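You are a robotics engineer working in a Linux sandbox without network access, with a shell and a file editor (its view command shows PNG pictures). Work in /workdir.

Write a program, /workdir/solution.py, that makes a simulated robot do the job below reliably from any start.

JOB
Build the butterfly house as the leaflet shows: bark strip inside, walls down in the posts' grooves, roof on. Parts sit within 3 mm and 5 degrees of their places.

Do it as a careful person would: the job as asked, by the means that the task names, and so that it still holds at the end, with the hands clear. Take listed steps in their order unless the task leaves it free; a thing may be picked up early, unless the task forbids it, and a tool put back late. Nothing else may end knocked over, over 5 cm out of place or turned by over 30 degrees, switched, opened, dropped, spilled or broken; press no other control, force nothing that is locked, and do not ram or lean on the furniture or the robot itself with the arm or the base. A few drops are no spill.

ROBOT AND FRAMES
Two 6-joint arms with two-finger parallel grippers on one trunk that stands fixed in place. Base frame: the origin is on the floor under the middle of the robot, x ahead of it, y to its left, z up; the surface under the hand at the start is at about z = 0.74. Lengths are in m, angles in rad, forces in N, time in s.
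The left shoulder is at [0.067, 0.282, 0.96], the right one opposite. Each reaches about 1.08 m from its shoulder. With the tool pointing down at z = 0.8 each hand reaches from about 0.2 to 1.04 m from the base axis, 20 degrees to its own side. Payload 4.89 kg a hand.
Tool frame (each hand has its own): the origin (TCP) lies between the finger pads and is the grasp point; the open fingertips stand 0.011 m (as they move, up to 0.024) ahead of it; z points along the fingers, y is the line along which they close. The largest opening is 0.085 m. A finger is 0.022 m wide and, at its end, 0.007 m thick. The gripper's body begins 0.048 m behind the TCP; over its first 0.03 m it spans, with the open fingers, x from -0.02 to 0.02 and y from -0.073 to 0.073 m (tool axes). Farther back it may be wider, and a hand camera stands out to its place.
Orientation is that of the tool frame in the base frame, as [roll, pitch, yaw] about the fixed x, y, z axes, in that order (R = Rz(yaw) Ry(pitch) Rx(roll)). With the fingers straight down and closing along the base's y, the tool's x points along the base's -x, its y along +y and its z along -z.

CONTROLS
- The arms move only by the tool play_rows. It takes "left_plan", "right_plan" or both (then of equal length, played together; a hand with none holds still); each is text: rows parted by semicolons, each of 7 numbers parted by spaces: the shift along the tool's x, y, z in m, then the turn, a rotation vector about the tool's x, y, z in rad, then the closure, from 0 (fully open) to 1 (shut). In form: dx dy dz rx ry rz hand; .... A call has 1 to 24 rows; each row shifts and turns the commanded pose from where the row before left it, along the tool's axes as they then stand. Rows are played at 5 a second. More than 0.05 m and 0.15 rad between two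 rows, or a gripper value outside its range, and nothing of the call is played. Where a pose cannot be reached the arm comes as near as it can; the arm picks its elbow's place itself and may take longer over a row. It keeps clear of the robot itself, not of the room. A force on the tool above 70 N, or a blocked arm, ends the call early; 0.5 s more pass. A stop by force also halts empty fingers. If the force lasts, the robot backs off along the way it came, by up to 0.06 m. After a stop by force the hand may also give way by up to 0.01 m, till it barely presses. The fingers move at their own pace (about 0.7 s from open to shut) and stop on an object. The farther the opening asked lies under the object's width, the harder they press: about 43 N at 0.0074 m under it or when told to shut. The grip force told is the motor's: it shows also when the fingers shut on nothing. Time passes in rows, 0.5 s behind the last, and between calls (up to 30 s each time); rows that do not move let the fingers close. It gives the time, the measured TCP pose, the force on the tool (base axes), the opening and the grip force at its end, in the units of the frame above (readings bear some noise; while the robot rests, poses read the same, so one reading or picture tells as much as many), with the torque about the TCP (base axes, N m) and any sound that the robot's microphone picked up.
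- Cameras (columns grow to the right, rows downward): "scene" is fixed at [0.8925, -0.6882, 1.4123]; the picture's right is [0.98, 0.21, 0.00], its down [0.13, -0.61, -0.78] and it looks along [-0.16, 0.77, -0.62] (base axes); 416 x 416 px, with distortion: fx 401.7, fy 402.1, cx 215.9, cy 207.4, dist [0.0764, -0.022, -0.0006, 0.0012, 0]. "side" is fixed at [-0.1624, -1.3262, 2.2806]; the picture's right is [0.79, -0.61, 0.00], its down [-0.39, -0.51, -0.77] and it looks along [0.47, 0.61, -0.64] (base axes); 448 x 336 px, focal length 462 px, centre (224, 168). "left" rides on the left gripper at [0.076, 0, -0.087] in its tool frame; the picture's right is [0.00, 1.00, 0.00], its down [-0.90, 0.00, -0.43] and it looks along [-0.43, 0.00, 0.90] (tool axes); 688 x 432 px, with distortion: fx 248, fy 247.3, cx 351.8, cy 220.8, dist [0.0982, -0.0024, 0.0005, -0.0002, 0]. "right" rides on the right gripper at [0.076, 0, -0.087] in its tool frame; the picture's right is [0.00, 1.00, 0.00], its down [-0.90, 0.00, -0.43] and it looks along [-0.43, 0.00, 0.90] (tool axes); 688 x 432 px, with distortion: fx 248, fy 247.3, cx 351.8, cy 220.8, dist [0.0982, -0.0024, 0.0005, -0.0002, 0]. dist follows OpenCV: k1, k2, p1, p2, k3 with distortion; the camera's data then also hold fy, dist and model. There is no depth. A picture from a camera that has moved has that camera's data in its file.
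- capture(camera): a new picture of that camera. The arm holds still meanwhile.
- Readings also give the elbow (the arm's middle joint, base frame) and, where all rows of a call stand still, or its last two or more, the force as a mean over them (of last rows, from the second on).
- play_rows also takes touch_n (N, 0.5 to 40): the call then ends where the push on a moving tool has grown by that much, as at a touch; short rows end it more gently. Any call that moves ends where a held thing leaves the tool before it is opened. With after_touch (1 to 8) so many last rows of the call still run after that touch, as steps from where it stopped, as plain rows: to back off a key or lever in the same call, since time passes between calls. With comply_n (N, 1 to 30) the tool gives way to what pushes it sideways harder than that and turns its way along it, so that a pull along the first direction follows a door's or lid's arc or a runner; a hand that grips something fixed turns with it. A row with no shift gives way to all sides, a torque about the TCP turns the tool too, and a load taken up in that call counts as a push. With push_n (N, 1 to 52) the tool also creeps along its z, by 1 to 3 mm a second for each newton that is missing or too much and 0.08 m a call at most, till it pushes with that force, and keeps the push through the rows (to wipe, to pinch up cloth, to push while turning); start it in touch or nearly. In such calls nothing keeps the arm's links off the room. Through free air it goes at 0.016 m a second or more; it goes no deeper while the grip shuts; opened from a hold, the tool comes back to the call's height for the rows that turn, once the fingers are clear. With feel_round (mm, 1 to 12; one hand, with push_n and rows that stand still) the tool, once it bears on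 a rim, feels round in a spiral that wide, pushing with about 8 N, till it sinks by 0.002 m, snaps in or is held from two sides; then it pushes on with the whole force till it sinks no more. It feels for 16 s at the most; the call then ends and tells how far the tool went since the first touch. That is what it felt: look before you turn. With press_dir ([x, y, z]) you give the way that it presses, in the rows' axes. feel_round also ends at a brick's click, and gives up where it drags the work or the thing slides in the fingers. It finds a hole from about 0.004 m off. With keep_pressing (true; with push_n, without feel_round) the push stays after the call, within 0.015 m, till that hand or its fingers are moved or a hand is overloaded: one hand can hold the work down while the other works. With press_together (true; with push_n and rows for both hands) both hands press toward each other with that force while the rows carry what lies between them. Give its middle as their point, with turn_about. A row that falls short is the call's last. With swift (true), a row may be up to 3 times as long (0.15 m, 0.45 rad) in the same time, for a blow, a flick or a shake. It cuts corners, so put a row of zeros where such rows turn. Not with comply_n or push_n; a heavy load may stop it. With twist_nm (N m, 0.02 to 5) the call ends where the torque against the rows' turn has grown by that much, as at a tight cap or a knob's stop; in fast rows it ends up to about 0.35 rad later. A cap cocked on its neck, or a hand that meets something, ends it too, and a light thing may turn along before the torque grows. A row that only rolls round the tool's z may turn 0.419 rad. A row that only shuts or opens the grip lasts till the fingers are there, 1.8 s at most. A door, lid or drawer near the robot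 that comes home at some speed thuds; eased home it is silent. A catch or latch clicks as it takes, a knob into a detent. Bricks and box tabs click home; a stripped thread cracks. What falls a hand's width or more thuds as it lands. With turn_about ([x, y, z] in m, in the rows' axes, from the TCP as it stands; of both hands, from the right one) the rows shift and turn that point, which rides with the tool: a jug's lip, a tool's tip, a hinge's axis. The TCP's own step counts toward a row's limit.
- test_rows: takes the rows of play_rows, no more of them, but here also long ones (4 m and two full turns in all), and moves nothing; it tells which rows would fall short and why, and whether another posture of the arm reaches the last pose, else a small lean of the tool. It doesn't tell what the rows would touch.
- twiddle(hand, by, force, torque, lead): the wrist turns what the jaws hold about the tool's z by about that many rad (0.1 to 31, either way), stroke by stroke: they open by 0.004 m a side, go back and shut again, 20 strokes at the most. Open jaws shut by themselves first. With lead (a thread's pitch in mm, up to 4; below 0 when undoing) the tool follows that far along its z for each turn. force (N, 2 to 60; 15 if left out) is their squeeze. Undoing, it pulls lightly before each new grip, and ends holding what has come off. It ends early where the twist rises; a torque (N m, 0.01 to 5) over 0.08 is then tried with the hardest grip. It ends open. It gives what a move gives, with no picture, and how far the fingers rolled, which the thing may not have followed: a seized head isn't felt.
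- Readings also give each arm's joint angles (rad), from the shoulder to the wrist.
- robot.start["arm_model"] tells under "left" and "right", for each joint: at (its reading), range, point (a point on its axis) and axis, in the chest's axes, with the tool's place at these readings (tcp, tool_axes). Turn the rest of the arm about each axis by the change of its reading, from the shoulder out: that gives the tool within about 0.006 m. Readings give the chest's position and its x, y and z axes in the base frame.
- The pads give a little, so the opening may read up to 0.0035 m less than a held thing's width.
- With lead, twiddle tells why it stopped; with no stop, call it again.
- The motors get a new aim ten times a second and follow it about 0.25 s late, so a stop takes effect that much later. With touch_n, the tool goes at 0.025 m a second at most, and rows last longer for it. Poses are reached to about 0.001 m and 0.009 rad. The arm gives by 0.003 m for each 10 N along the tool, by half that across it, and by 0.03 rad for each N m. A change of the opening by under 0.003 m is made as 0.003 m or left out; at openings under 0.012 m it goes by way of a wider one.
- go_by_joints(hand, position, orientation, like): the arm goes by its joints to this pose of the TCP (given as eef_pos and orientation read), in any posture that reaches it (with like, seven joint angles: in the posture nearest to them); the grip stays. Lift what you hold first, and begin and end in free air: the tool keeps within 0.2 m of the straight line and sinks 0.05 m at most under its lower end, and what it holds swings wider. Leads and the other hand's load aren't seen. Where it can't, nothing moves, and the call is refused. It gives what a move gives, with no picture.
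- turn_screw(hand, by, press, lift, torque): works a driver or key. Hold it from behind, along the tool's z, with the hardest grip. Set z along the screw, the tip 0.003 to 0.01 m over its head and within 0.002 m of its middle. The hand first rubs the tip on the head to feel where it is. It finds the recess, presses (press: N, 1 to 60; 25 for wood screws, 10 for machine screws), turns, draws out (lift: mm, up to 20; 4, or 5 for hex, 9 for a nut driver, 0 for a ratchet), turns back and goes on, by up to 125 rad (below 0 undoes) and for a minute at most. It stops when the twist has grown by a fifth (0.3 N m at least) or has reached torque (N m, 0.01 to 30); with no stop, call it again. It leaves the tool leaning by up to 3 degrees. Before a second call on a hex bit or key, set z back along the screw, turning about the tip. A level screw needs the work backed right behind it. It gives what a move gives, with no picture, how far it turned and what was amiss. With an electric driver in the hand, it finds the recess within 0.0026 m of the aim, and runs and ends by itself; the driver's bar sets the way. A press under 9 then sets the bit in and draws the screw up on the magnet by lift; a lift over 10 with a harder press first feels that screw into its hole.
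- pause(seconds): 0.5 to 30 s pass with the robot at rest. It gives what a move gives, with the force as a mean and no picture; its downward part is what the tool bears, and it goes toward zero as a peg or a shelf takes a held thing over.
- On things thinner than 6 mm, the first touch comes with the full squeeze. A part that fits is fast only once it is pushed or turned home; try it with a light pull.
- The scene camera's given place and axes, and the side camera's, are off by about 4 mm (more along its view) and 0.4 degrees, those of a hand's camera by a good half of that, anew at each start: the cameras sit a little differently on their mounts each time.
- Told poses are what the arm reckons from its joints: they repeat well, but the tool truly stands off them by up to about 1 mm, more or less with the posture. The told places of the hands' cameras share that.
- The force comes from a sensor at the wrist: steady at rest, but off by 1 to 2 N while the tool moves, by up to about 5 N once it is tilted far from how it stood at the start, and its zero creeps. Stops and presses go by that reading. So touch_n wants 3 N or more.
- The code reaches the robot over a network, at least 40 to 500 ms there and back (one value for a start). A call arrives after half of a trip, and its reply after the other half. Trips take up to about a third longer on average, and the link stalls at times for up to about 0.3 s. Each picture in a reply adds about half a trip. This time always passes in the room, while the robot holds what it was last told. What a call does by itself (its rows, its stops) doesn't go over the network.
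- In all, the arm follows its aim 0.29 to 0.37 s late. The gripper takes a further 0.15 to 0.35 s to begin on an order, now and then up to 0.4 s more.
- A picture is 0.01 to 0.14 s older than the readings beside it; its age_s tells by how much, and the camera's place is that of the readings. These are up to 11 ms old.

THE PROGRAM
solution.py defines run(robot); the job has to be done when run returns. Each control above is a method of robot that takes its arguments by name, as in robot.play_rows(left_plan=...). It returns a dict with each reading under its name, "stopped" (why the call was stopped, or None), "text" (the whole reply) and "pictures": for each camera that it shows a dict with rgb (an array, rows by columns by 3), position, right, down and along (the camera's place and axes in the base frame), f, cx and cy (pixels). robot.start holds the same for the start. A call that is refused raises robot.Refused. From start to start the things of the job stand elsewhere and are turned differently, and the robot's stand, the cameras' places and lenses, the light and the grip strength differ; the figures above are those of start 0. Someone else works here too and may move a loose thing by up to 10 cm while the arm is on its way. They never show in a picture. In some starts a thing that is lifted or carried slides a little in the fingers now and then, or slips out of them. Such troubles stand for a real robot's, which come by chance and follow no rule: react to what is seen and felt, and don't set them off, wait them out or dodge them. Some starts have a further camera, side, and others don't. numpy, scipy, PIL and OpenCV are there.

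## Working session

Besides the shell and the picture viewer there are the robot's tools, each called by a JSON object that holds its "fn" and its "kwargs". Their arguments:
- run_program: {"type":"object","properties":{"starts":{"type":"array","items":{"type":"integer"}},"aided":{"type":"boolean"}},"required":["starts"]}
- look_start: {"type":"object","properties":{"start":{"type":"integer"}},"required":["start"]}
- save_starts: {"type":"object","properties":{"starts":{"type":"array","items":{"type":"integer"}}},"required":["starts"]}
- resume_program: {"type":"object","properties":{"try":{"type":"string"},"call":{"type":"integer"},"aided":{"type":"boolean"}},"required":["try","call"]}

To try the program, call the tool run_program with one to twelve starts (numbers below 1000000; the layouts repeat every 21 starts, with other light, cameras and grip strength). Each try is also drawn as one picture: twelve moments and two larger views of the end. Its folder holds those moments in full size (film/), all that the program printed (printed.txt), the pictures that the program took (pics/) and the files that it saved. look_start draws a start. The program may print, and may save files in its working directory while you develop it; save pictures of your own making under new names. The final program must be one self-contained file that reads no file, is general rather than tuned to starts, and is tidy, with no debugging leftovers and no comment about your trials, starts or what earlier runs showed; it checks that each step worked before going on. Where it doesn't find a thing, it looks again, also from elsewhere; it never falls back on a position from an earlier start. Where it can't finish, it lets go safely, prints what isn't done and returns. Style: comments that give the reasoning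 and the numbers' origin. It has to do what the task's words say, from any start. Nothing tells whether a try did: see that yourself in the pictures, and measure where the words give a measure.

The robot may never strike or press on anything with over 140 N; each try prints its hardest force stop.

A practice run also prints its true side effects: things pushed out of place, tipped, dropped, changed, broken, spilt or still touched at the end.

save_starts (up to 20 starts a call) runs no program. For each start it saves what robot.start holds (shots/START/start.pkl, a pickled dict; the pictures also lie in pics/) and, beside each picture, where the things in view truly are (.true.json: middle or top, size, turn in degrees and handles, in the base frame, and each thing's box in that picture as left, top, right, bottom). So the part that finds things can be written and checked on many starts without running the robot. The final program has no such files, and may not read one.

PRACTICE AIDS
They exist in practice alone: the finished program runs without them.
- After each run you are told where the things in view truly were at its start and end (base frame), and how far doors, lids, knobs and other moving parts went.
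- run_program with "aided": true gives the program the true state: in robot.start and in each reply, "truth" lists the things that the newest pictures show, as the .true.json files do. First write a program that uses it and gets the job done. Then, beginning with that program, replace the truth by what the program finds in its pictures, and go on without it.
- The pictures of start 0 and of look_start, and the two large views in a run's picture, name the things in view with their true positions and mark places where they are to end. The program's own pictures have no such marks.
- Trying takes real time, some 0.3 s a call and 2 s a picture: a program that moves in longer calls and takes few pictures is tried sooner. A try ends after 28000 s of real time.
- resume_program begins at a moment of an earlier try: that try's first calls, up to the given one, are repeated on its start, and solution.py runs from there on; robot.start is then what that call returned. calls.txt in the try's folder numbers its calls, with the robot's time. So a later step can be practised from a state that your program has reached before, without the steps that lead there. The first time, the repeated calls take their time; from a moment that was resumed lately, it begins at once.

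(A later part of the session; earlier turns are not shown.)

View /workdir/runs/031_start17/film.png

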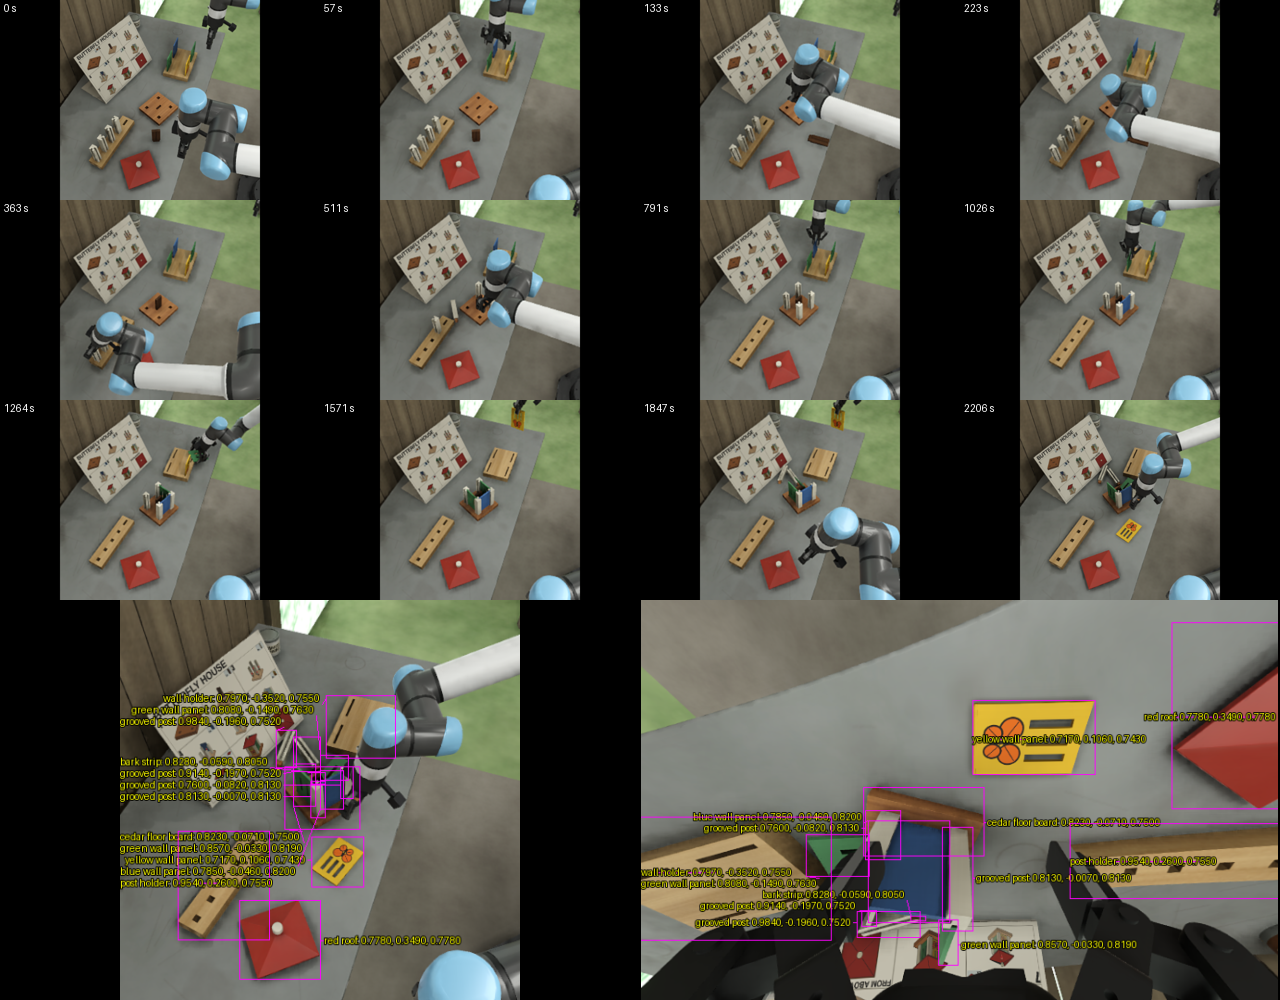

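```bash
cd /workdir && wc -l src/* && cat dev/build.sh && ls runs | tail -20
```

```text
  136 src/a_head.py
  143 src/b_parts.py
  101 src/c_kin.py
  393 src/d_plan.py
  407 src/e_vision.py
  112 src/f_arm.py
  115 src/f_insert.py
  472 src/g_job.py
 1879 total
#!/bin/bash
cd /workdir; cat src/[a-z]_*.py > solution.py; [ "$1" = final ] || cat dev/rec.py >> solution.py; python -m py_compile solution.py && wc -l solution.py
027_start2
027_start7
028_start36
028_start38
028_start41
028_start43
028_start45
028_start47
029_start12
030_start2
031_start15
031_start17
031_start20
031_start21
031_start22
031_start24
031_start25
031_start26
031_start29
031_start30
```

```bash
cd /workdir && cat src/a_head.py src/b_parts.py
```

```text
"""Build the butterfly house with two arms and their hand cameras.

The order is the leaflet's: the bark strip into the floor board's slot, four posts with
their grooves facing each other, the blue wall, the two green ones, the yellow one, the roof.

Every part is handled in the same way. It is found by its colour in several pictures and
located to a fraction of a millimetre by fitting its edges. A planner chooses the arm and
the slant of the grip that reach both the part and its seat without touching anything.
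Over the seat one more picture shows both the seat and how the part lies in the fingers.
The fits are tighter than the arm is exact, so a part goes in tilted, one corner first.

Poses are 4 x 4 matrices in the base frame; lengths are in m and angles in rad.
"""
import functools
import itertools

import cv2
import numpy as np
from scipy.spatial import Delaunay
from scipy.spatial.transform import Rotation

MM = 0.001
DEG = np.pi / 180
UP = np.array([0.0, 0.0, 1.0])
TABLE_Z = 0.74


class Trouble(Exception):
    """A step did not work; the text says what was seen or felt."""


# ----------------------------------------------------------------------------- geometry

def shift(x=0.0, y=0.0, z=0.0):
    pose = np.eye(4)
    pose[:3, 3] = x, y, z
    return pose


def turn(x=0.0, y=0.0, z=0.0):
    """The pose that turns by this rotation vector."""
    pose = np.eye(4)
    pose[:3, :3] = Rotation.from_rotvec([x, y, z]).as_matrix()
    return pose


def twist(six):
    return shift(*six[:3]) @ turn(*six[3:])


def untwist(pose):
    return np.r_[pose[:3, 3], Rotation.from_matrix(pose[:3, :3]).as_rotvec()]


def inv(pose):
    return np.linalg.inv(pose)


def apply(pose, points):
    return points @ pose[:3, :3].T + pose[:3, 3]


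def unit(vectors):
    return vectors / np.maximum(np.linalg.norm(vectors, axis=-1, keepdims=True), 1e-12)


def between(a, b, step, turn_step=0.12):
    """Poses along the straight way from a (left out) to b."""
    way = b[:3, 3] - a[:3, 3]
    spin = untwist(inv(a) @ b)[3:]
    n = int(max(1, np.ceil(np.linalg.norm(way) / step), np.ceil(np.linalg.norm(spin) / turn_step)))
    return [shift(*way * i / n) @ a @ turn(*spin * i / n) for i in range(1, n + 1)]


class Boxes:
    """A set of boxes: the poses of their middles and their half sizes."""

    def __init__(self, poses, halves):
        self.poses = np.reshape(poses, (-1, 4, 4))
        self.halves = np.reshape(halves, (-1, 3))

    @staticmethod
    def spanning(*spans):
        """Boxes from (x0, x1, y0, y1, z0, z1) in mm."""
        spans = np.reshape(spans, (-1, 3, 2)) * MM
        return Boxes([shift(*s.mean(1)) for s in spans], np.ptp(spans, axis=2) / 2)

    @staticmethod
    def joined(sets):
        sets = [Boxes([], []), *sets]
        return Boxes(np.concatenate([s.poses for s in sets]),
                     np.concatenate([s.halves for s in sets]))

    def at(self, poses):
        """These boxes carried to one pose, or to each of several."""
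        poses = np.reshape(poses, (-1, 1, 4, 4))
        return Boxes(poses @ self.poses, np.tile(self.halves, (len(poses), 1)))

    def bounds(self):
        """Lower and upper corners of each box's upright bounding box."""
        reach = np.einsum('nij,nj->ni', np.abs(self.poses[:, :3, :3]), self.halves)
        return self.poses[:, :3, 3] - reach, self.poses[:, :3, 3] + reach

    def gap(self, other, far=0.03):
        """The least distance to the other boxes (by separating axes), at most far."""
        (low, high), (other_low, other_high) = self.bounds(), other.bounds()
        apart = np.maximum(low[:, None] - other_high, other_low - high[:, None]).max(2)
        i, j = np.nonzero(apart < far)
        if not len(i):
            return far
        a, b = self.poses[i, :3, :3].swapaxes(1, 2), other.poses[j, :3, :3].swapaxes(1, 2)
        crossed = np.cross(a[:, :, None], b[:, None]).reshape(-1, 9, 3)
        axes = unit(np.concatenate([a, b, crossed + 1e-6 * a[:, :1]], 1))
        offset = other.poses[j, :3, 3] - self.poses[i, :3, 3]
        gaps = (np.abs(axes @ offset[..., None]) - np.abs(axes @ a.swapaxes(1, 2)) @ self.halves[i, :, None]
                - np.abs(axes @ b.swapaxes(1, 2)) @ other.halves[j, :, None])
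        return min(far, gaps.max(1).min())

    def reach(self, eye, points, grow=0.0):
        """For each point: what share of the way from the eye to it is free of the grown boxes."""
        free = np.full(len(points), np.inf)
        for pose, half in zip(inv(self.poses), self.halves + grow):
            start = apply(pose, eye)
            free = np.minimum(free, first_hit(start, apply(pose, points) - start, half))
        return free

    def hide(self, eye, points, grow=0.0):
        return self.reach(eye, points, grow) < 1


def first_hit(start, ray, half):
    """After how many of its lengths a ray enters the box of these half sizes; inf if never."""
    ray = np.where(np.abs(ray) < 1e-9, 1e-9, ray)
    a, b = np.moveaxis((-half - start) / ray, -1, 0), np.moveaxis((half - start) / ray, -1, 0)
    enter, leave = np.maximum.reduce(np.minimum(a, b)), np.minimum.reduce(np.maximum(a, b))
    return np.where((0 < enter) & (enter < leave), enter, np.inf)

# ----------------------------------------------------------------------------- the kit

def rectangle(width, depth, x=0, y=0):
    return [(x + i * width / 2, y + j * depth / 2) for i, j in ((-1, -1), (1, -1), (1, 1), (-1, 1))]


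def prism(outline, bottom, top):
    """The edges of an upright prism (outline anticlockwise, mm): ends, and both faces' normals."""
    corners = np.c_[outline, np.zeros(len(outline))] * MM
    ahead = np.roll(corners, -1, 0)
    sides = unit(np.cross(ahead - corners, UP))
    low, high = bottom * MM * UP, top * MM * UP
    edges = []
    for a, b, side, before in zip(corners, ahead, sides, np.roll(sides, 1, 0)):
        edges += [(a + high, b + high, UP, side), (a + low, b + low, -UP, side),
                  (a + low, a + high, before, side)]
    return edges


def rim(outline, height):
    """The edges of a hole's mouth in a top face."""
    return [(a, b, UP, UP) for a, b, _, _ in prism(outline, 0, height)[::3]]


class Kind:
    """The shape of one kind of part. Its frame has z up and the origin under its middle.

    The first of its solids is its body. holds are the ways to grip it, each as (turn about z in
    degrees, width between the pads, height of the TCP, cost); peg is the size of its foot.
    """

    def __init__(self, solids, edges, symmetry, holds=(), peg=None):
        self.solids = Boxes.spanning(*solids)
        self.turns = [turn(z=2 * np.pi * k / symmetry) for k in range(symmetry)]
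        self.body, self.half = self.solids.poses[0], self.solids.halves[0]
        self.upside_down = self.body @ turn(y=np.pi) @ inv(self.body)
        self.holds, self.peg = holds, peg
        # Short edges get the denser samples: they alone fix a slim part along its length.
        # None lies right at an end, where other edges meet it.
        samples = []
        for a, b, one, other in edges:
            length = np.linalg.norm(b - a)
            count = round(2.2 * np.sqrt(length / MM))
            for s in np.linspace(1.2 * MM, length - 1.2 * MM, count):
                samples.append((a + (b - a) * s / length, (b - a) / count, one, other))
        self.points, self.steps, self.face_a, self.face_b = np.swapaxes(samples, 0, 1)
        self.crisp = np.abs((self.face_a * self.face_b).sum(1) - 0.5) > 0.49  # square edges and rims


# All sizes are in mm, measured on the kit. Holes and slots are 15 deep and leave about 0.3 a
# side; the grooves, in a post's +x and +y faces, are 7.2 wide for walls of 6.
CORNER = 45 * MM
POST_OUTLINE = [(-12, -12), (12, -12), (12, -3.6), (5, -3.6), (5, 3.6), (12, 3.6),
                (12, 12), (3.6, 12), (3.6, 5), (-3.6, 5), (-3.6, 12), (-12, 12)]
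BARK_RIDGES = [(-14, -7), (14, -7), (20, -5.7), (20, 5.7), (14, 7), (-14, 7), (-20, 5.7), (-20, -5.7)]
BOARD = Kind([(-75, 75, -75, 75, 0, 20)],
             prism(rectangle(150, 150), 0, 20) + rim(rectangle(33.6, 10), 20)
             + [edge for x, y in rectangle(90, 90) for edge in rim(rectangle(15.6, 15.6, x, y), 20)], 2)
POST_HOLDER = Kind([(-140, 140, -35, 35, 0, 30)], prism(rectangle(280, 70), 0, 30), 2)
WALL_HOLDER = Kind([(-115, 115, -75, 75, 0, 30)], prism(rectangle(230, 150), 0, 30), 2)
# The pads reach 24 mm beyond the TCP, so each grip covers the top 20 to 30 mm of its part.
BARK = Kind([(-20, 20, -6, 6, 15, 105), (-16.5, 16.5, -4.7, 4.7, 0, 15)],
            prism(BARK_RIDGES, 20, 102)[2::3] + prism(rectangle(40, 11.6), 15, 105)[::3]
            + prism(rectangle(33, 9.4), 0, 15)[1::3], 2,
            [(0, 12, 98, 0), (180, 12, 98, 0), (90, 40, 96, 1.5), (270, 40, 96, 1.5)], peg=(33, 9.4))
POST = Kind([(-12, 12, -12, 12, 15, 135), (-7.5, 7.5, -7.5, 7.5, 0, 15)], prism(POST_OUTLINE, 15, 135), 1,
            [(about, 24, 127, 0) for about in range(0, 360, 90)], peg=(15, 15))
# A wall that faces the arm from far off can only be reached by its two ends.
WALL = Kind([(-39.5, 39.5, -3, 3, 0, 119)], prism(rectangle(79, 6), 0, 119), 2,
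            [(0, 6, 118, 0), (180, 6, 118, 0), (90, 79, 111, 6), (270, 79, 111, 6)])
# The roof: eaves, plug, two steps that enclose the pyramid, and the round knob.
ROOF = Kind([(-72, 72, -72, 72, 12, 18), (-41, 41, -41, 41, 0, 12), (-50, 50, -50, 50, 18, 33),
             (-28, 28, -28, 28, 33, 45), (-11, 11, -11, 11, 45, 77)], prism(rectangle(144, 144), 12, 18), 4,
            [(about, 23.7, 80, 0) for about in range(0, 360, 15)])
LEAFLET = Kind([(-210, 210, 0, 8, 0, 300)], prism(rectangle(420, 8, 0, 4), 0, 300), 1)
LEAFLET_REST = shift(z=5 * MM) @ turn(x=-30 * DEG)
# What tells apart the poses of a part that have the same outline, by the part's colour. Each
# mark is a point, a point near it that looks different, and the way from which both are seen.
MARKS = {
    'orange': [((x, 0, 20), (x, 15, 20), UP) for x in (-12, 12)],  # the board's slot
    'white': [((8.5, 0, 135), (0, 0, 135), UP), ((0, 8.5, 135), (0, 0, 135), UP)]  # a post's grooves
    + [((12, 0, z), (12, aside, z), (1, 0, 0)) for z, aside in ((45, 8), (105, -8))]
    + [((0, 12, z), (aside, 12, z), (0, 1, 0)) for z, aside in ((45, 8), (105, -8))]
    + [((7.5 * x, 7.5 * y, 7), (7.5 * x, 7.5 * y, -9), (x, y, 0))  # and its peg
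       for x, y in ((1, 0), (0, 1), (-1, 0), (0, -1))],
    'brown': [((x * 19, y * 5, 6), (x * 10, y * 5, 6), (0, y, 0)) for x, y in rectangle(2, 2)],  # shoulders
    'green': [((x * 14, y * 3, 87), (0, y * 3, 87), (0, y, 0)) for x, y in rectangle(2, 2)],  # slots' ends
    'yellow': [((x * 9.5, y * 3, 40), (x * 31, y * 3, 40), (0, y, 0)) for x, y in rectangle(2, 2)],  # wings
    'red': [((0, 0, 77), (x * 50, y * 50, 26), UP) for x, y in rectangle(2, 2)],  # the knob
}
POSTS_IN_HOLDER = [shift(x * MM, 0, 15 * MM) for x in (-115, -60, -5, 50)]
WALL_REST = shift(z=8 * MM)  # in a slot of their holder
QUARTER_TURNS = [turn(z=k * np.pi / 2) for k in range(4)]
# Seats in the board's frame. Turned like this, a post's grooves face both its neighbours.
BARK_SEATS = [shift(z=5 * MM)]
POST_SEATS = [spin @ shift(-CORNER, -CORNER, 5 * MM) for spin in QUARTER_TURNS]
ALONG_SLOT = [spin @ shift(0, -CORNER, 20 * MM) for spin in QUARTER_TURNS[0::2]]
ACROSS_SLOT = [spin @ shift(0, -CORNER, 20 * MM) for spin in QUARTER_TURNS[1::2]]
ROOF_SEATS = [shift(z=128 * MM)]  # the eaves lie on the posts, 140 over the table


class Part:
    """One thing on the table. While it stands in a base (a holder or the board) it goes with it.

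    place is its pose, taken in the frame of its base if it has one; None if it isn't known.
    """

    def __init__(self, name, kind, colour, seats=(), place=None, base=None):
        self.name, self.kind, self.colour, self.seats = name, kind, colour, seats
        self.place, self.base = place, base
        self.taken_from, self.setbacks = None, 0

    @property
    def pose(self):
        if self.base is None:
            return self.place
        return None if self.base.pose is None else self.base.pose @ self.place

    @pose.setter
    def pose(self, pose):
        if pose is None:
            self.base = None
        self.place = pose if self.base is None else inv(self.base.pose) @ pose

    def at(self, pose):
        """Put it there, in the mind."""
        self.pose = pose
        return self

    def stand_in(self, base):
        pose, self.base = self.pose, base
        self.pose = pose

    def ghost(self, pose):
        return Part(self.name, self.kind, self.colour, place=pose)

    def middle(self):
        return (self.pose @ self.kind.body)[:3, 3]

    def boxes(self):
        return self.kind.solids.at(self.pose)
```

```bash
cd /workdir && cat src/g_job.py
```

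```text
# ----------------------------------------------------------------------------- the job

# Shares of a thing's edges (and, in a search, of its colour) that have to be found. A part gives
# over 0.5 from close by and over 0.6 in a search, a wrong place 0.42 at the most. The big things
# are unmistakable; they show less, being half hidden or seen before the cameras are calibrated.
SEEN, FOUND, BIG_SEEN = 0.42, 0.52, 0.33
BASE_FOUND = 0.26  # the board gives 0.3 with the whole house on it, a wrong place 0.2
ON_TABLE = (3 * MM, 3 * MM, 0.7 * MM, 0, 0, 3 * DEG)  # in z it is the arm's own error
ANYHOW = (2 * MM,) * 3 + (2 * DEG,) * 3
# Poses of the left hand (x, y, z, turn, slant), mirrored for the right one. In the survey, the
# three turns at one place are what tells the camera's seat on its mount.
SURVEY = np.array([(0.72, 0.45, 1.10, 0, 12), (0.75, 0.08, 1.10, 0, 12),
                   (0.80, 0.22, 1.02, 100, 0), (0.80, 0.22, 1.02, -10, 0), (0.80, 0.22, 1.02, -120, 0)])
ELSEWHERE = np.array([(0, 0, 0, 0, 0), (0.07, 0.1, 0, 25, 5), (-0.1, -0.08, 0, -25, 5)])
PARKED, WAITING = (0.45, 0.55, 1.08, 17, 0), (0.75, 0.45, 1.08, 17, 10)  # a full hand waits over the table
MOST_SETBACKS = 12  # for one part


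def station(arm, x, y, z, about, slant):
    side = np.sign(arm.linkage.shoulder[1])
    return shift(x, y * side, z) @ turn(z=about * side * DEG) @ turn(y=-slant * DEG) @ HAND_DOWN


def in_seat(part, seat, height):
    """Whether a part is seen in this seat, and no higher than this. The seat leaves it next to no
    play sideways, so the limits there only have to tell in from out."""
    x, y, z = part.middle() - part.ghost(seat).middle()
    angle = min(np.linalg.norm(untwist(inv(seat @ spin) @ part.pose)[3:]) for spin in part.kind.turns)
    return np.hypot(x, y) < 4 * MM and z < height and angle < 7 * DEG


class Job:
    def __init__(self, robot):
        self.robot, self.arms = robot, [Arm(robot, 'left'), Arm(robot, 'right')]
        self.board = Part('floor board', BOARD, 'orange')
        self.post_holder = Part('post holder', POST_HOLDER, 'tan')
        self.wall_holder = Part('wall holder', WALL_HOLDER, 'tan')
        self.leaflet = Part('leaflet', LEAFLET, 'white')
        self.bark = Part('bark strip', BARK, 'brown', BARK_SEATS)
        self.posts = [Part(f'post {n}', POST, 'white', POST_SEATS, place, self.post_holder)
                      for n, place in enumerate(POSTS_IN_HOLDER, 1)]
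        blue, yellow = (Part(f'{colour} wall', WALL, colour, ALONG_SLOT) for colour in ('blue', 'yellow'))
        greens = [Part(f'green wall {n}', WALL, 'green', ACROSS_SLOT) for n in (1, 2)]
        self.walls = [blue, *greens, yellow]
        self.roof = Part('roof', ROOF, 'red', ROOF_SEATS)
        self.steps = [[self.bark], self.posts, [blue], greens, [yellow], [self.roof]]
        self.parts = sum(self.steps, [])
        self.tours, self.calibrated = 0, False

    def things(self, *without):
        everything = [self.board, self.post_holder, self.wall_holder, self.leaflet, *self.parts]
        return [thing for thing in everything if thing.pose is not None and thing not in without]

    def with_load(self, base):
        return [base] + [part for part in self.parts if part.base is base]

    def unseated(self):
        return [part for part in self.parts if part.base is not self.board]

    def free_seats(self, part):
        taken = [other.place[:3, 3] for other in self.parts if other.base is self.board]
        return [seat for seat in part.seats if not any(np.allclose(seat[:3, 3], place) for place in taken)]

    def other(self, arm):
        return self.arms[arm is self.arms[0]]

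    # -- moving about

    def route(self, arm, goal):
        held = [each.part for each in self.arms]
        load = arm.part.kind.solids.at(inv(arm.grip.pose)) if arm.part else None
        planner = Planner(arm.linkage, self.things(*held), self.other(arm).boxes())
        return planner.route(arm.aim, goal, arm.opening, load) if arm.linkage.spare(goal) > -5 * MM else None

    def travel(self, arm, goal):
        route = self.route(arm, goal)
        if route is None:
            raise Trouble(f'the {arm.side} hand has no free way')
        if not arm.glide(route):
            raise Trouble(f'the {arm.side} hand was stopped on its way')

    def park(self, arm):
        goal = station(arm, *(WAITING if arm.part else PARKED))
        if np.linalg.norm(arm.pose[:3, 3] - goal[:3, 3]) > 0.02:
            self.travel(arm, goal)

    # -- looking

    def look(self, arm):
        shot = self.robot.capture(camera=arm.side)['pictures'][arm.side]
        return Picture(shot, arm, Boxes.joined([each.hand() for each in self.arms]))

    def tour(self, views):
        """A picture from each of these (arm, pose) that there is a way to."""
        pictures = []
        for arm, pose in sorted(views, key=lambda view: view[0].side):
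            self.park(self.other(arm))
            if self.route(arm, pose) is not None:
                self.travel(arm, pose)
                pictures.append(self.look(arm))
        if len(pictures) < 2:
            raise Trouble('there is no way to a view')
        return pictures

    def confirm(self, pictures, parts, spread, least=SEEN, frame=None):
        """Refine the pose of a part and its load. False, and no change, if too little of it shows there."""
        before = parts[0].pose
        support = fit(pictures, parts, self.things(), spread, frame)
        note(parts[0].name[:7], support, before, parts[0].pose)
        if support < least:
            parts[0].pose = before
        return support >= least

    def find_base(self, pictures, base):
        """Find the board or a holder, unless it still is where it was. What stands in it hides
        much of its colour, but adds edges and tells which way round it is."""
        group, before, options = self.with_load(base), base.pose, []
        if before is not None and self.confirm(pictures, group, ON_TABLE, FOUND):
            return
        guesses = locate(pictures, base.ghost(None), self.things(*group), np.eye(4), count=4)
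        spins = QUARTER_TURNS if base is self.board else base.kind.turns
        for (score, pose), spin in itertools.product(guesses, spins):
            base.pose = pose @ spin
            support = fit(pictures, group, self.things(), (6 * MM, 6 * MM, 0, 0, 0, 3 * DEG))
            options.append(((score + support) / 2, 0.025 * marks_seen(pictures, base, self.things()), base.pose))
        score, _, base.pose = max(options, key=lambda option: option[0] + option[1])
        note('%s %.2f' % (base.name, score))
        if score < BASE_FOUND:
            base.pose = before
            raise Trouble(f'the {base.name} is not to be seen')

    def first_survey(self, pictures):
        """Find the parts as they are laid out, and calibrate the cameras on them."""
        for part in (self.roof, self.bark, *self.walls):
            part.pose = None
        if find_standing(pictures, self.roof, self.things()) < BIG_SEEN:
            self.roof.pose = None
        for base in (self.board, self.wall_holder, self.post_holder):
            self.find_base(pictures, base)
        calibrate(pictures, self.things(*self.posts), self.things())
        for part in (self.bark, *self.walls):
            if find_standing(pictures, part, self.things(), WALL_REST if part.kind is WALL else np.eye(4)) < FOUND:
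                part.pose = None
            elif part.kind is WALL:
                part.stand_in(self.wall_holder)
        calibrate(pictures, self.things(*self.posts), self.things())
        for square in (self.board, *self.posts):
            turn_to_marks(pictures, square, self.things())
        self.calibrated = True

    def survey(self):
        """Look over the table, each time from somewhat elsewhere, and find what isn't where it was."""
        stations = SURVEY + ELSEWHERE[self.tours % len(ELSEWHERE)]
        self.tours += 1
        free = [arm for arm in self.arms if not arm.part]
        note('\nsurvey')
        pictures = self.tour([(arm, station(arm, *place)) for arm in free for place in stations])
        if len(free) < 2:  # a part is waiting in the other hand, and only its seat is in doubt
            self.find_base(pictures, self.board)
            return
        if self.calibrated:
            for base in (self.board, self.wall_holder, self.post_holder):
                self.find_base(pictures, base)
        else:
            self.first_survey(pictures)
        # The leaflet is only an obstacle, and one that most ways don't come near.
        if self.leaflet.pose is None and find_standing(pictures, self.leaflet, self.things(), LEAFLET_REST) < 0.4:
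            self.leaflet.pose = None
        for part in self.unseated():
            if part.pose is not None and fit(pictures, [part.ghost(part.pose)], self.things(part), ANYHOW) < SEEN:
                note('missing ' + part.name)
                part.pose = None
        for part in self.unseated():
            if part.pose is None:
                self.find_stray(pictures, part)

    def look_around(self, part):
        """Four close pictures of a part, from well apart, that show as much of it as may be."""
        others = Boxes.joined([thing.boxes() for thing in self.things(part)])
        views = [(arm, pose) for arm in self.arms for pose in Planner(arm.linkage, self.things()).views(part.middle())]
        if not views:
            return []
        eyes = np.array([apply(pose, CAMERA) for _, pose in views])
        points = apply(part.pose, part.kind.points[::5])
        worth = [np.mean(~others.hide(eye, points)) for eye in eyes] / np.linalg.norm(eyes - part.middle(), axis=1)
        chosen = []
        for _ in range(4):
            chosen.append(views[worth.argmax()])
            worth *= np.minimum(1, np.linalg.norm(eyes - eyes[worth.argmax()], axis=1) / 0.25)
        return self.tour(chosen)

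    def find_stray(self, pictures, part):
        """Find a part that fell or was moved. It may also have dropped back, or into a seat."""
        seats = self.free_seats(part)
        guesses = [self.board.pose @ seat for seat in seats] + ([] if part.taken_from is None else [part.taken_from])
        guesses = [pose for pose in guesses if fit(pictures, [part.ghost(pose)], self.things(), ON_TABLE) > FOUND]
        note('\nstray %s guesses %d' % (part.name, len(guesses)))
        for pose in guesses + [pose for _, pose in locate(pictures, part, self.things(), count=2)]:
            middle = part.at(pose).middle()
            nearest = sorted(pictures, key=lambda picture: np.linalg.norm(picture.told[:3, 3] - middle))[:3]
            score = find_loose(self.look_around(part) + nearest, part, self.things())
            note('loose %.2f at %s up %s' % (score, np.round(part.middle(), 3), np.round(part.pose[:3, 2], 2)))
            if score > FOUND:
                for seat in seats:
                    if in_seat(part, self.board.pose @ seat, 2.5 * MM):
                        part.base, part.place = self.board, seat
                return
        part.pose = None
        raise Trouble(f'the {part.name} is not to be seen')

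    def see_house(self, picture):
        if not self.confirm([picture], self.with_load(self.board), ON_TABLE, BIG_SEEN):
            raise Trouble('the house is not where it was')

    def see_held(self, arm, pictures):
        """Measure how the part lies in the fingers. The pads fix it sideways; in their plane it
        may have slid down, or have swung as well. Such fits have to be clearly the better ones."""
        part, before = arm.part, arm.part.pose
        swivel = (3 if part.kind is ROOF else 0.5) * DEG  # a round knob can turn between the pads
        sideways = arm.pose[:3, 1]
        down = unit(sideways[2] * sideways - UP)
        frame = shift(*arm.pose[:3, 3])
        frame[:3, :3] = np.column_stack([np.cross(sideways, down), sideways, down])
        results = []
        for slide, across, along, swing, handicap in (
                (0, 0.7, 0.7, 0.5, 0), *((slide, 1, 3, 1.5, 0.03) for slide in (4, 9, 14, 19)),
                (0, 4, 4, 4, 0.08), (8, 4, 4, 4, 0.08)):
            part.pose = shift(*slide * MM * down) @ before
            spread = (across * MM, 0.7 * MM, along * MM, 0.4 * DEG, swing * DEG, swivel)
            results.append((fit(pictures, [part], self.things(), spread, frame) - handicap, part.pose))
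        support, part.pose = max(results, key=lambda result: result[0])
        note('held', support, frame, part.pose @ inv(before) @ frame)
        if support < SEEN:
            part.pose = before
        arm.grip.pose = inv(part.pose) @ arm.pose

    # -- taking and letting go

    def grasp(self, arm, part, grip):
        """From the stand-off, go in and shut the jaws on the part. Gives the weight felt just before."""
        tool = part.pose @ grip.pose
        near = tool @ shift(z=-0.03)
        arm.set_jaws(grip.opening)
        arm.follow(between(arm.aim, near, 0.02) + between(near, tool, 0.005), GUARD_N)
        if np.linalg.norm(arm.pose[:3, 3] - tool[:3, 3]) > 3 * MM:
            raise Trouble(f'the hand met something on its way to the {part.name}')
        weight, tool = arm.weight(), arm.pose
        arm.set_jaws(0)
        if not -PAD_GIVE < arm.opening - grip.width < 2.5 * MM:
            raise Trouble(f'the jaws closed to {arm.opening / MM:.0f} mm on the {part.name}')
        # The pads centre and square the part; only in their own plane it stays as it stood.
        grip.pose = grip.pose @ twist(untwist(inv(part.pose @ grip.pose) @ tool) * [1, 0, 1, 0, 1, 0])
        part.stand_in(None)
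        arm.part, arm.grip = part, grip
        return weight

    def take(self, part, plan):
        """Look at the part from close by, grip it and lift it free."""
        arm, base = plan.arm, part.base
        self.park(self.other(arm))
        self.travel(arm, part.pose @ plan.grip.pose @ shift(z=-STAND_OFF))
        picture = self.look(arm)
        if base is self.post_holder:  # one white post shows too faintly to be sure of its lean and turn
            seen = self.confirm([picture], self.with_load(base), ON_TABLE)
        else:
            spread = (3 * MM, 3 * MM, 0.5 * MM, 0.3 * DEG, 0.3 * DEG, 3 * DEG)
            seen = self.confirm([picture], [part], spread, frame=shift(*part.middle()))
        if not seen:
            raise Trouble(f'the {part.name} is not where it was')
        part.taken_from, draw = part.pose, draw_height(part, self.things())
        weight, start = self.grasp(arm, part, plan.grip), arm.aim
        # A post or wall weighs about 1 N; a holder that jams and comes along adds 2 N or more.
        if not arm.line(shift(z=draw) @ start, GUARD_N + 8) or base and arm.weight() - weight > 2.2:
            arm.line(start, GUARD_N, free=False)
            self.let_go(arm)
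            raise Trouble(f'the {part.name} does not come free')
        note('w %.1f' % (-arm.force[2] - weight))

    def let_go(self, arm):
        """Open a little, draw back along the fingers, and open wide for the camera."""
        arm.part = None
        arm.set_jaws(arm.order or min(arm.opening + SLACK + 1 * MM, OPEN))
        arm.line(arm.aim @ shift(z=-STAND_OFF))
        arm.set_jaws(OPEN)

    def hand_over(self, part, plan):
        """Pass the part to the other hand. False if it has slid so far that the plan is void."""
        giver, taker, planned = plan.arm, plan.then.arm, plan.grip.pose
        self.park(taker)
        self.travel(giver, plan.spot @ giver.grip.pose)
        pictures = [self.look(giver)]
        self.see_held(giver, pictures)
        if np.linalg.norm((inv(planned) @ giver.grip.pose)[:3, 3]) > 5 * MM:
            return False
        tool = part.pose @ plan.then.grip.pose
        self.travel(taker, tool @ shift(z=-RUN_UP))
        if not taker.line(tool @ shift(z=-STAND_OFF)):
            raise Trouble(f'the {taker.side} hand was stopped on its way')
        # The two arms reckon their places up to a millimetre apart, so the taker goes by its own view.
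        if not self.confirm([self.look(taker)], [part], (1.5 * MM,) * 3 + (1 * DEG,) * 3, frame=shift(*part.middle())):
            raise Trouble(f'the {part.name} does not show in the {giver.side} hand')
        giver.grip.pose = inv(part.pose) @ giver.pose
        self.grasp(taker, part, plan.then.grip)
        self.let_go(giver)
        giver.line(giver.aim @ shift(z=STAND_OFF - RUN_UP))
        return True

    def set_down(self, arm, spot):
        """Bring the held part to this pose on the table, till it touches, and let go."""
        part = arm.part
        self.park(self.other(arm))
        self.travel(arm, shift(z=0.03) @ spot @ arm.grip.pose)
        self.see_held(arm, [self.look(arm)])
        arm.line(shift(z=0.01) @ spot @ arm.grip.pose, GUARD_N)
        arm.follow(between(arm.aim, shift(z=-0.015) @ arm.aim, 1.5 * MM), TOUCH_N, free=False)
        self.let_go(arm)
        part.pose = shift(*part.pose[:2, 3] - spot[:2, 3]) @ spot
        if not self.confirm([self.look(arm)], [part], ON_TABLE):
            raise Trouble(f'the {part.name} does not stand where it was put')

    def drag(self, part, plan):
        """Press on a lying part and draw it along; the pads grip better than the table does."""
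        arm, tool = plan.arm, shift(z=3 * MM) @ part.pose @ plan.grip.pose
        self.park(self.other(arm))
        self.travel(arm, tool @ shift(z=-STAND_OFF))
        arm.set_jaws(plan.grip.width)
        if arm.line(tool, GUARD_N):
            arm.wipe([pose @ inv(part.pose) @ arm.aim for pose in plan.drag], 6)
            part.taken_from = plan.spot
        arm.line(shift(z=0.01) @ arm.aim)
        self.let_go(arm)
        part.pose = None
        part.setbacks += 1

    # -- putting in

    def put(self, part, plan):
        arm, entry = plan.arm, plan.entry
        self.park(self.other(arm))
        self.travel(arm, self.board.pose @ plan.seat @ entry.pose(entry.hover) @ arm.grip.pose)
        for attempt in range(4):
            picture = self.look(arm)
            self.see_held(arm, [picture])
            self.see_house(picture)
            insertion = Insertion(arm, self.board.pose @ plan.seat, entry, attempt)
            if insertion.run():
                break
            note('again')
            insertion.back_out()
        else:
            raise Trouble(f'the {part.name} does not go in')
        self.let_go(arm)
        picture = self.look(arm)
        part.pose = self.board.pose @ plan.seat
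        self.see_house(picture)
        part.pose = seat = self.board.pose @ plan.seat
        # One picture from above tells the height to 3 mm only; the touch at the bottom told it better.
        spread = (0.7 * MM, 0.7 * MM, 4 * MM, 0.7 * DEG, 0.7 * DEG, 1.5 * DEG)
        if not (self.confirm([picture], [part], spread) and in_seat(part, seat, 5 * MM)):
            part.pose = None
            raise Trouble(f'the {part.name} does not seem to be home')
        part.base, part.place = self.board, plan.seat

    # -- the whole

    def choose(self):
        """The next part, and a plan for it such that the others of its sort find seats in reach too."""
        waiting = self.unseated()
        step = [part for step in self.steps for part in step if waiting[0] in step and part in waiting]
        now = [part for part in step if part.base is None] or step  # first what is in a hand or astray
        parts = now + [part for part in waiting if part.seats is now[0].seats and part not in now]
        seats = self.free_seats(now[0])

        def errand(i, k, crowded=False):
            ghosts = [parts[i].ghost(self.board.pose @ seat) for n, seat in enumerate(seats) if n != k and crowded]
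            held = [arm.part for arm in self.arms]
            return Errand(self.arms, parts[i], seats[k], self.board, self.things(*held) + ghosts)

        pairs = list(itertools.product(range(len(parts)), range(len(seats))))
        first = {(i, k): min(errand(i, k).direct().cost, DETOUR_COST) for i, k in pairs if i < len(now)}
        later = {(i, k): min(errand(i, k, True).direct().cost, DETOUR_COST) for i, k in pairs if len(parts) > 1}
        ranking = sorted((first[i, order[i]] + sum(later[j, n] for j, n in enumerate(order) if j != i), i, order[i])
                         for order in itertools.permutations(range(len(seats))) for i in range(len(now)))
        for i, k in dict.fromkeys(rank[1:] for rank in ranking):
            plan = errand(i, k).best()
            if np.isfinite(plan.cost):
                return parts[i], plan
        plan = Plan() if any(arm.part for arm in self.arms) or now[0] is self.roof else errand(0, 0).dragged()
        if np.isinf(plan.cost):
            raise Trouble(f'no grip on the {now[0].name} is in reach')
        return now[0], plan

    def carry_out(self, part, plan):
        p = plan
        while p:
            note(f'\n{part.name} {p.arm.side} cost {p.cost:.1f} w {p.grip.width / MM:.0f} z {np.round(p.grip.pose[:3, 2], 2)} '
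                 + ('drag %s' % np.round(untwist(p.drag[-1] @ inv(part.pose))[5:].tolist() + (part.ghost(p.spot).middle()).tolist(), 3) if p.drag is not None else 'passed' if p.then else 'staged' if p.seat is None else f'{p.entry.side}'))
            p = p.then
        if plan.drag is not None:
            return self.drag(part, plan)
        if plan.arm.part is not part:
            self.take(part, plan)
        while plan.then:
            if not self.hand_over(part, plan):
                return
            plan = plan.then
        if plan.seat is None:
            self.set_down(plan.arm, plan.spot)
        else:
            self.put(part, plan)

    def free_hands(self):
        """Draw back the hands that hold nothing from whatever they were at."""
        for arm in self.arms:
            if not arm.part and arm.order < OPEN:
                self.let_go(arm)

    def build(self):
        """After any trouble the table is surveyed anew, and the work goes on from what is seen."""
        in_doubt = True
        while self.unseated() and max(part.setbacks for part in self.unseated()) <= MOST_SETBACKS:
            part = self.unseated()[0]
            try:
                if in_doubt:
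                    self.free_hands()
                    self.survey()
                    in_doubt = False
                else:
                    part, plan = self.choose()
                    self.carry_out(part, plan)
                    in_doubt = part.pose is None
            except (Trouble, self.robot.Refused) as trouble:
                print(f'Setback: {trouble}.')
                note(f'\nTROUBLE {trouble}')
                part.setbacks, in_doubt = part.setbacks + 1, True

    def finish(self):
        """Lay down what is still in a hand, and take both hands away."""
        self.free_hands()
        for arm in self.arms:
            if arm.part:
                part = arm.part
                level = shift(*-part.middle() * [1, 1, 0]) @ part.pose
                level = shift(z=TABLE_Z - part.kind.solids.at(level).bounds()[0][:, 2].min()) @ level
                spots = [shift(x, y) @ level for x, y in free_spots(self.things(part))]
                planner = Planner(arm.linkage, self.things(part))
                self.set_down(arm, min(spots, key=lambda spot: planner.pick_cost(spot, arm.grip)))
        for arm in self.arms:
            self.park(arm)


def note(text, support=None, a=None, b=None):
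    more = '' if support is None else ' %.2f' % support
    if a is not None:
        more += ' [' + ' '.join('%.1f' % v for v in untwist(inv(a) @ b) / ([MM] * 3 + [DEG] * 3)) + ']'
    NOTE(text + more)


def NOTE(text):
    print(text, end='; ')


def run(robot):
    job = Job(robot)
    job.build()
    try:
        job.finish()
    except (Trouble, robot.Refused) as trouble:
        print(f'While clearing the hands: {trouble}.')
    left = ', '.join(part.name for part in job.unseated())
    print(f'Not done, still to go in: {left}.' if left else 'The butterfly house is built.')
```

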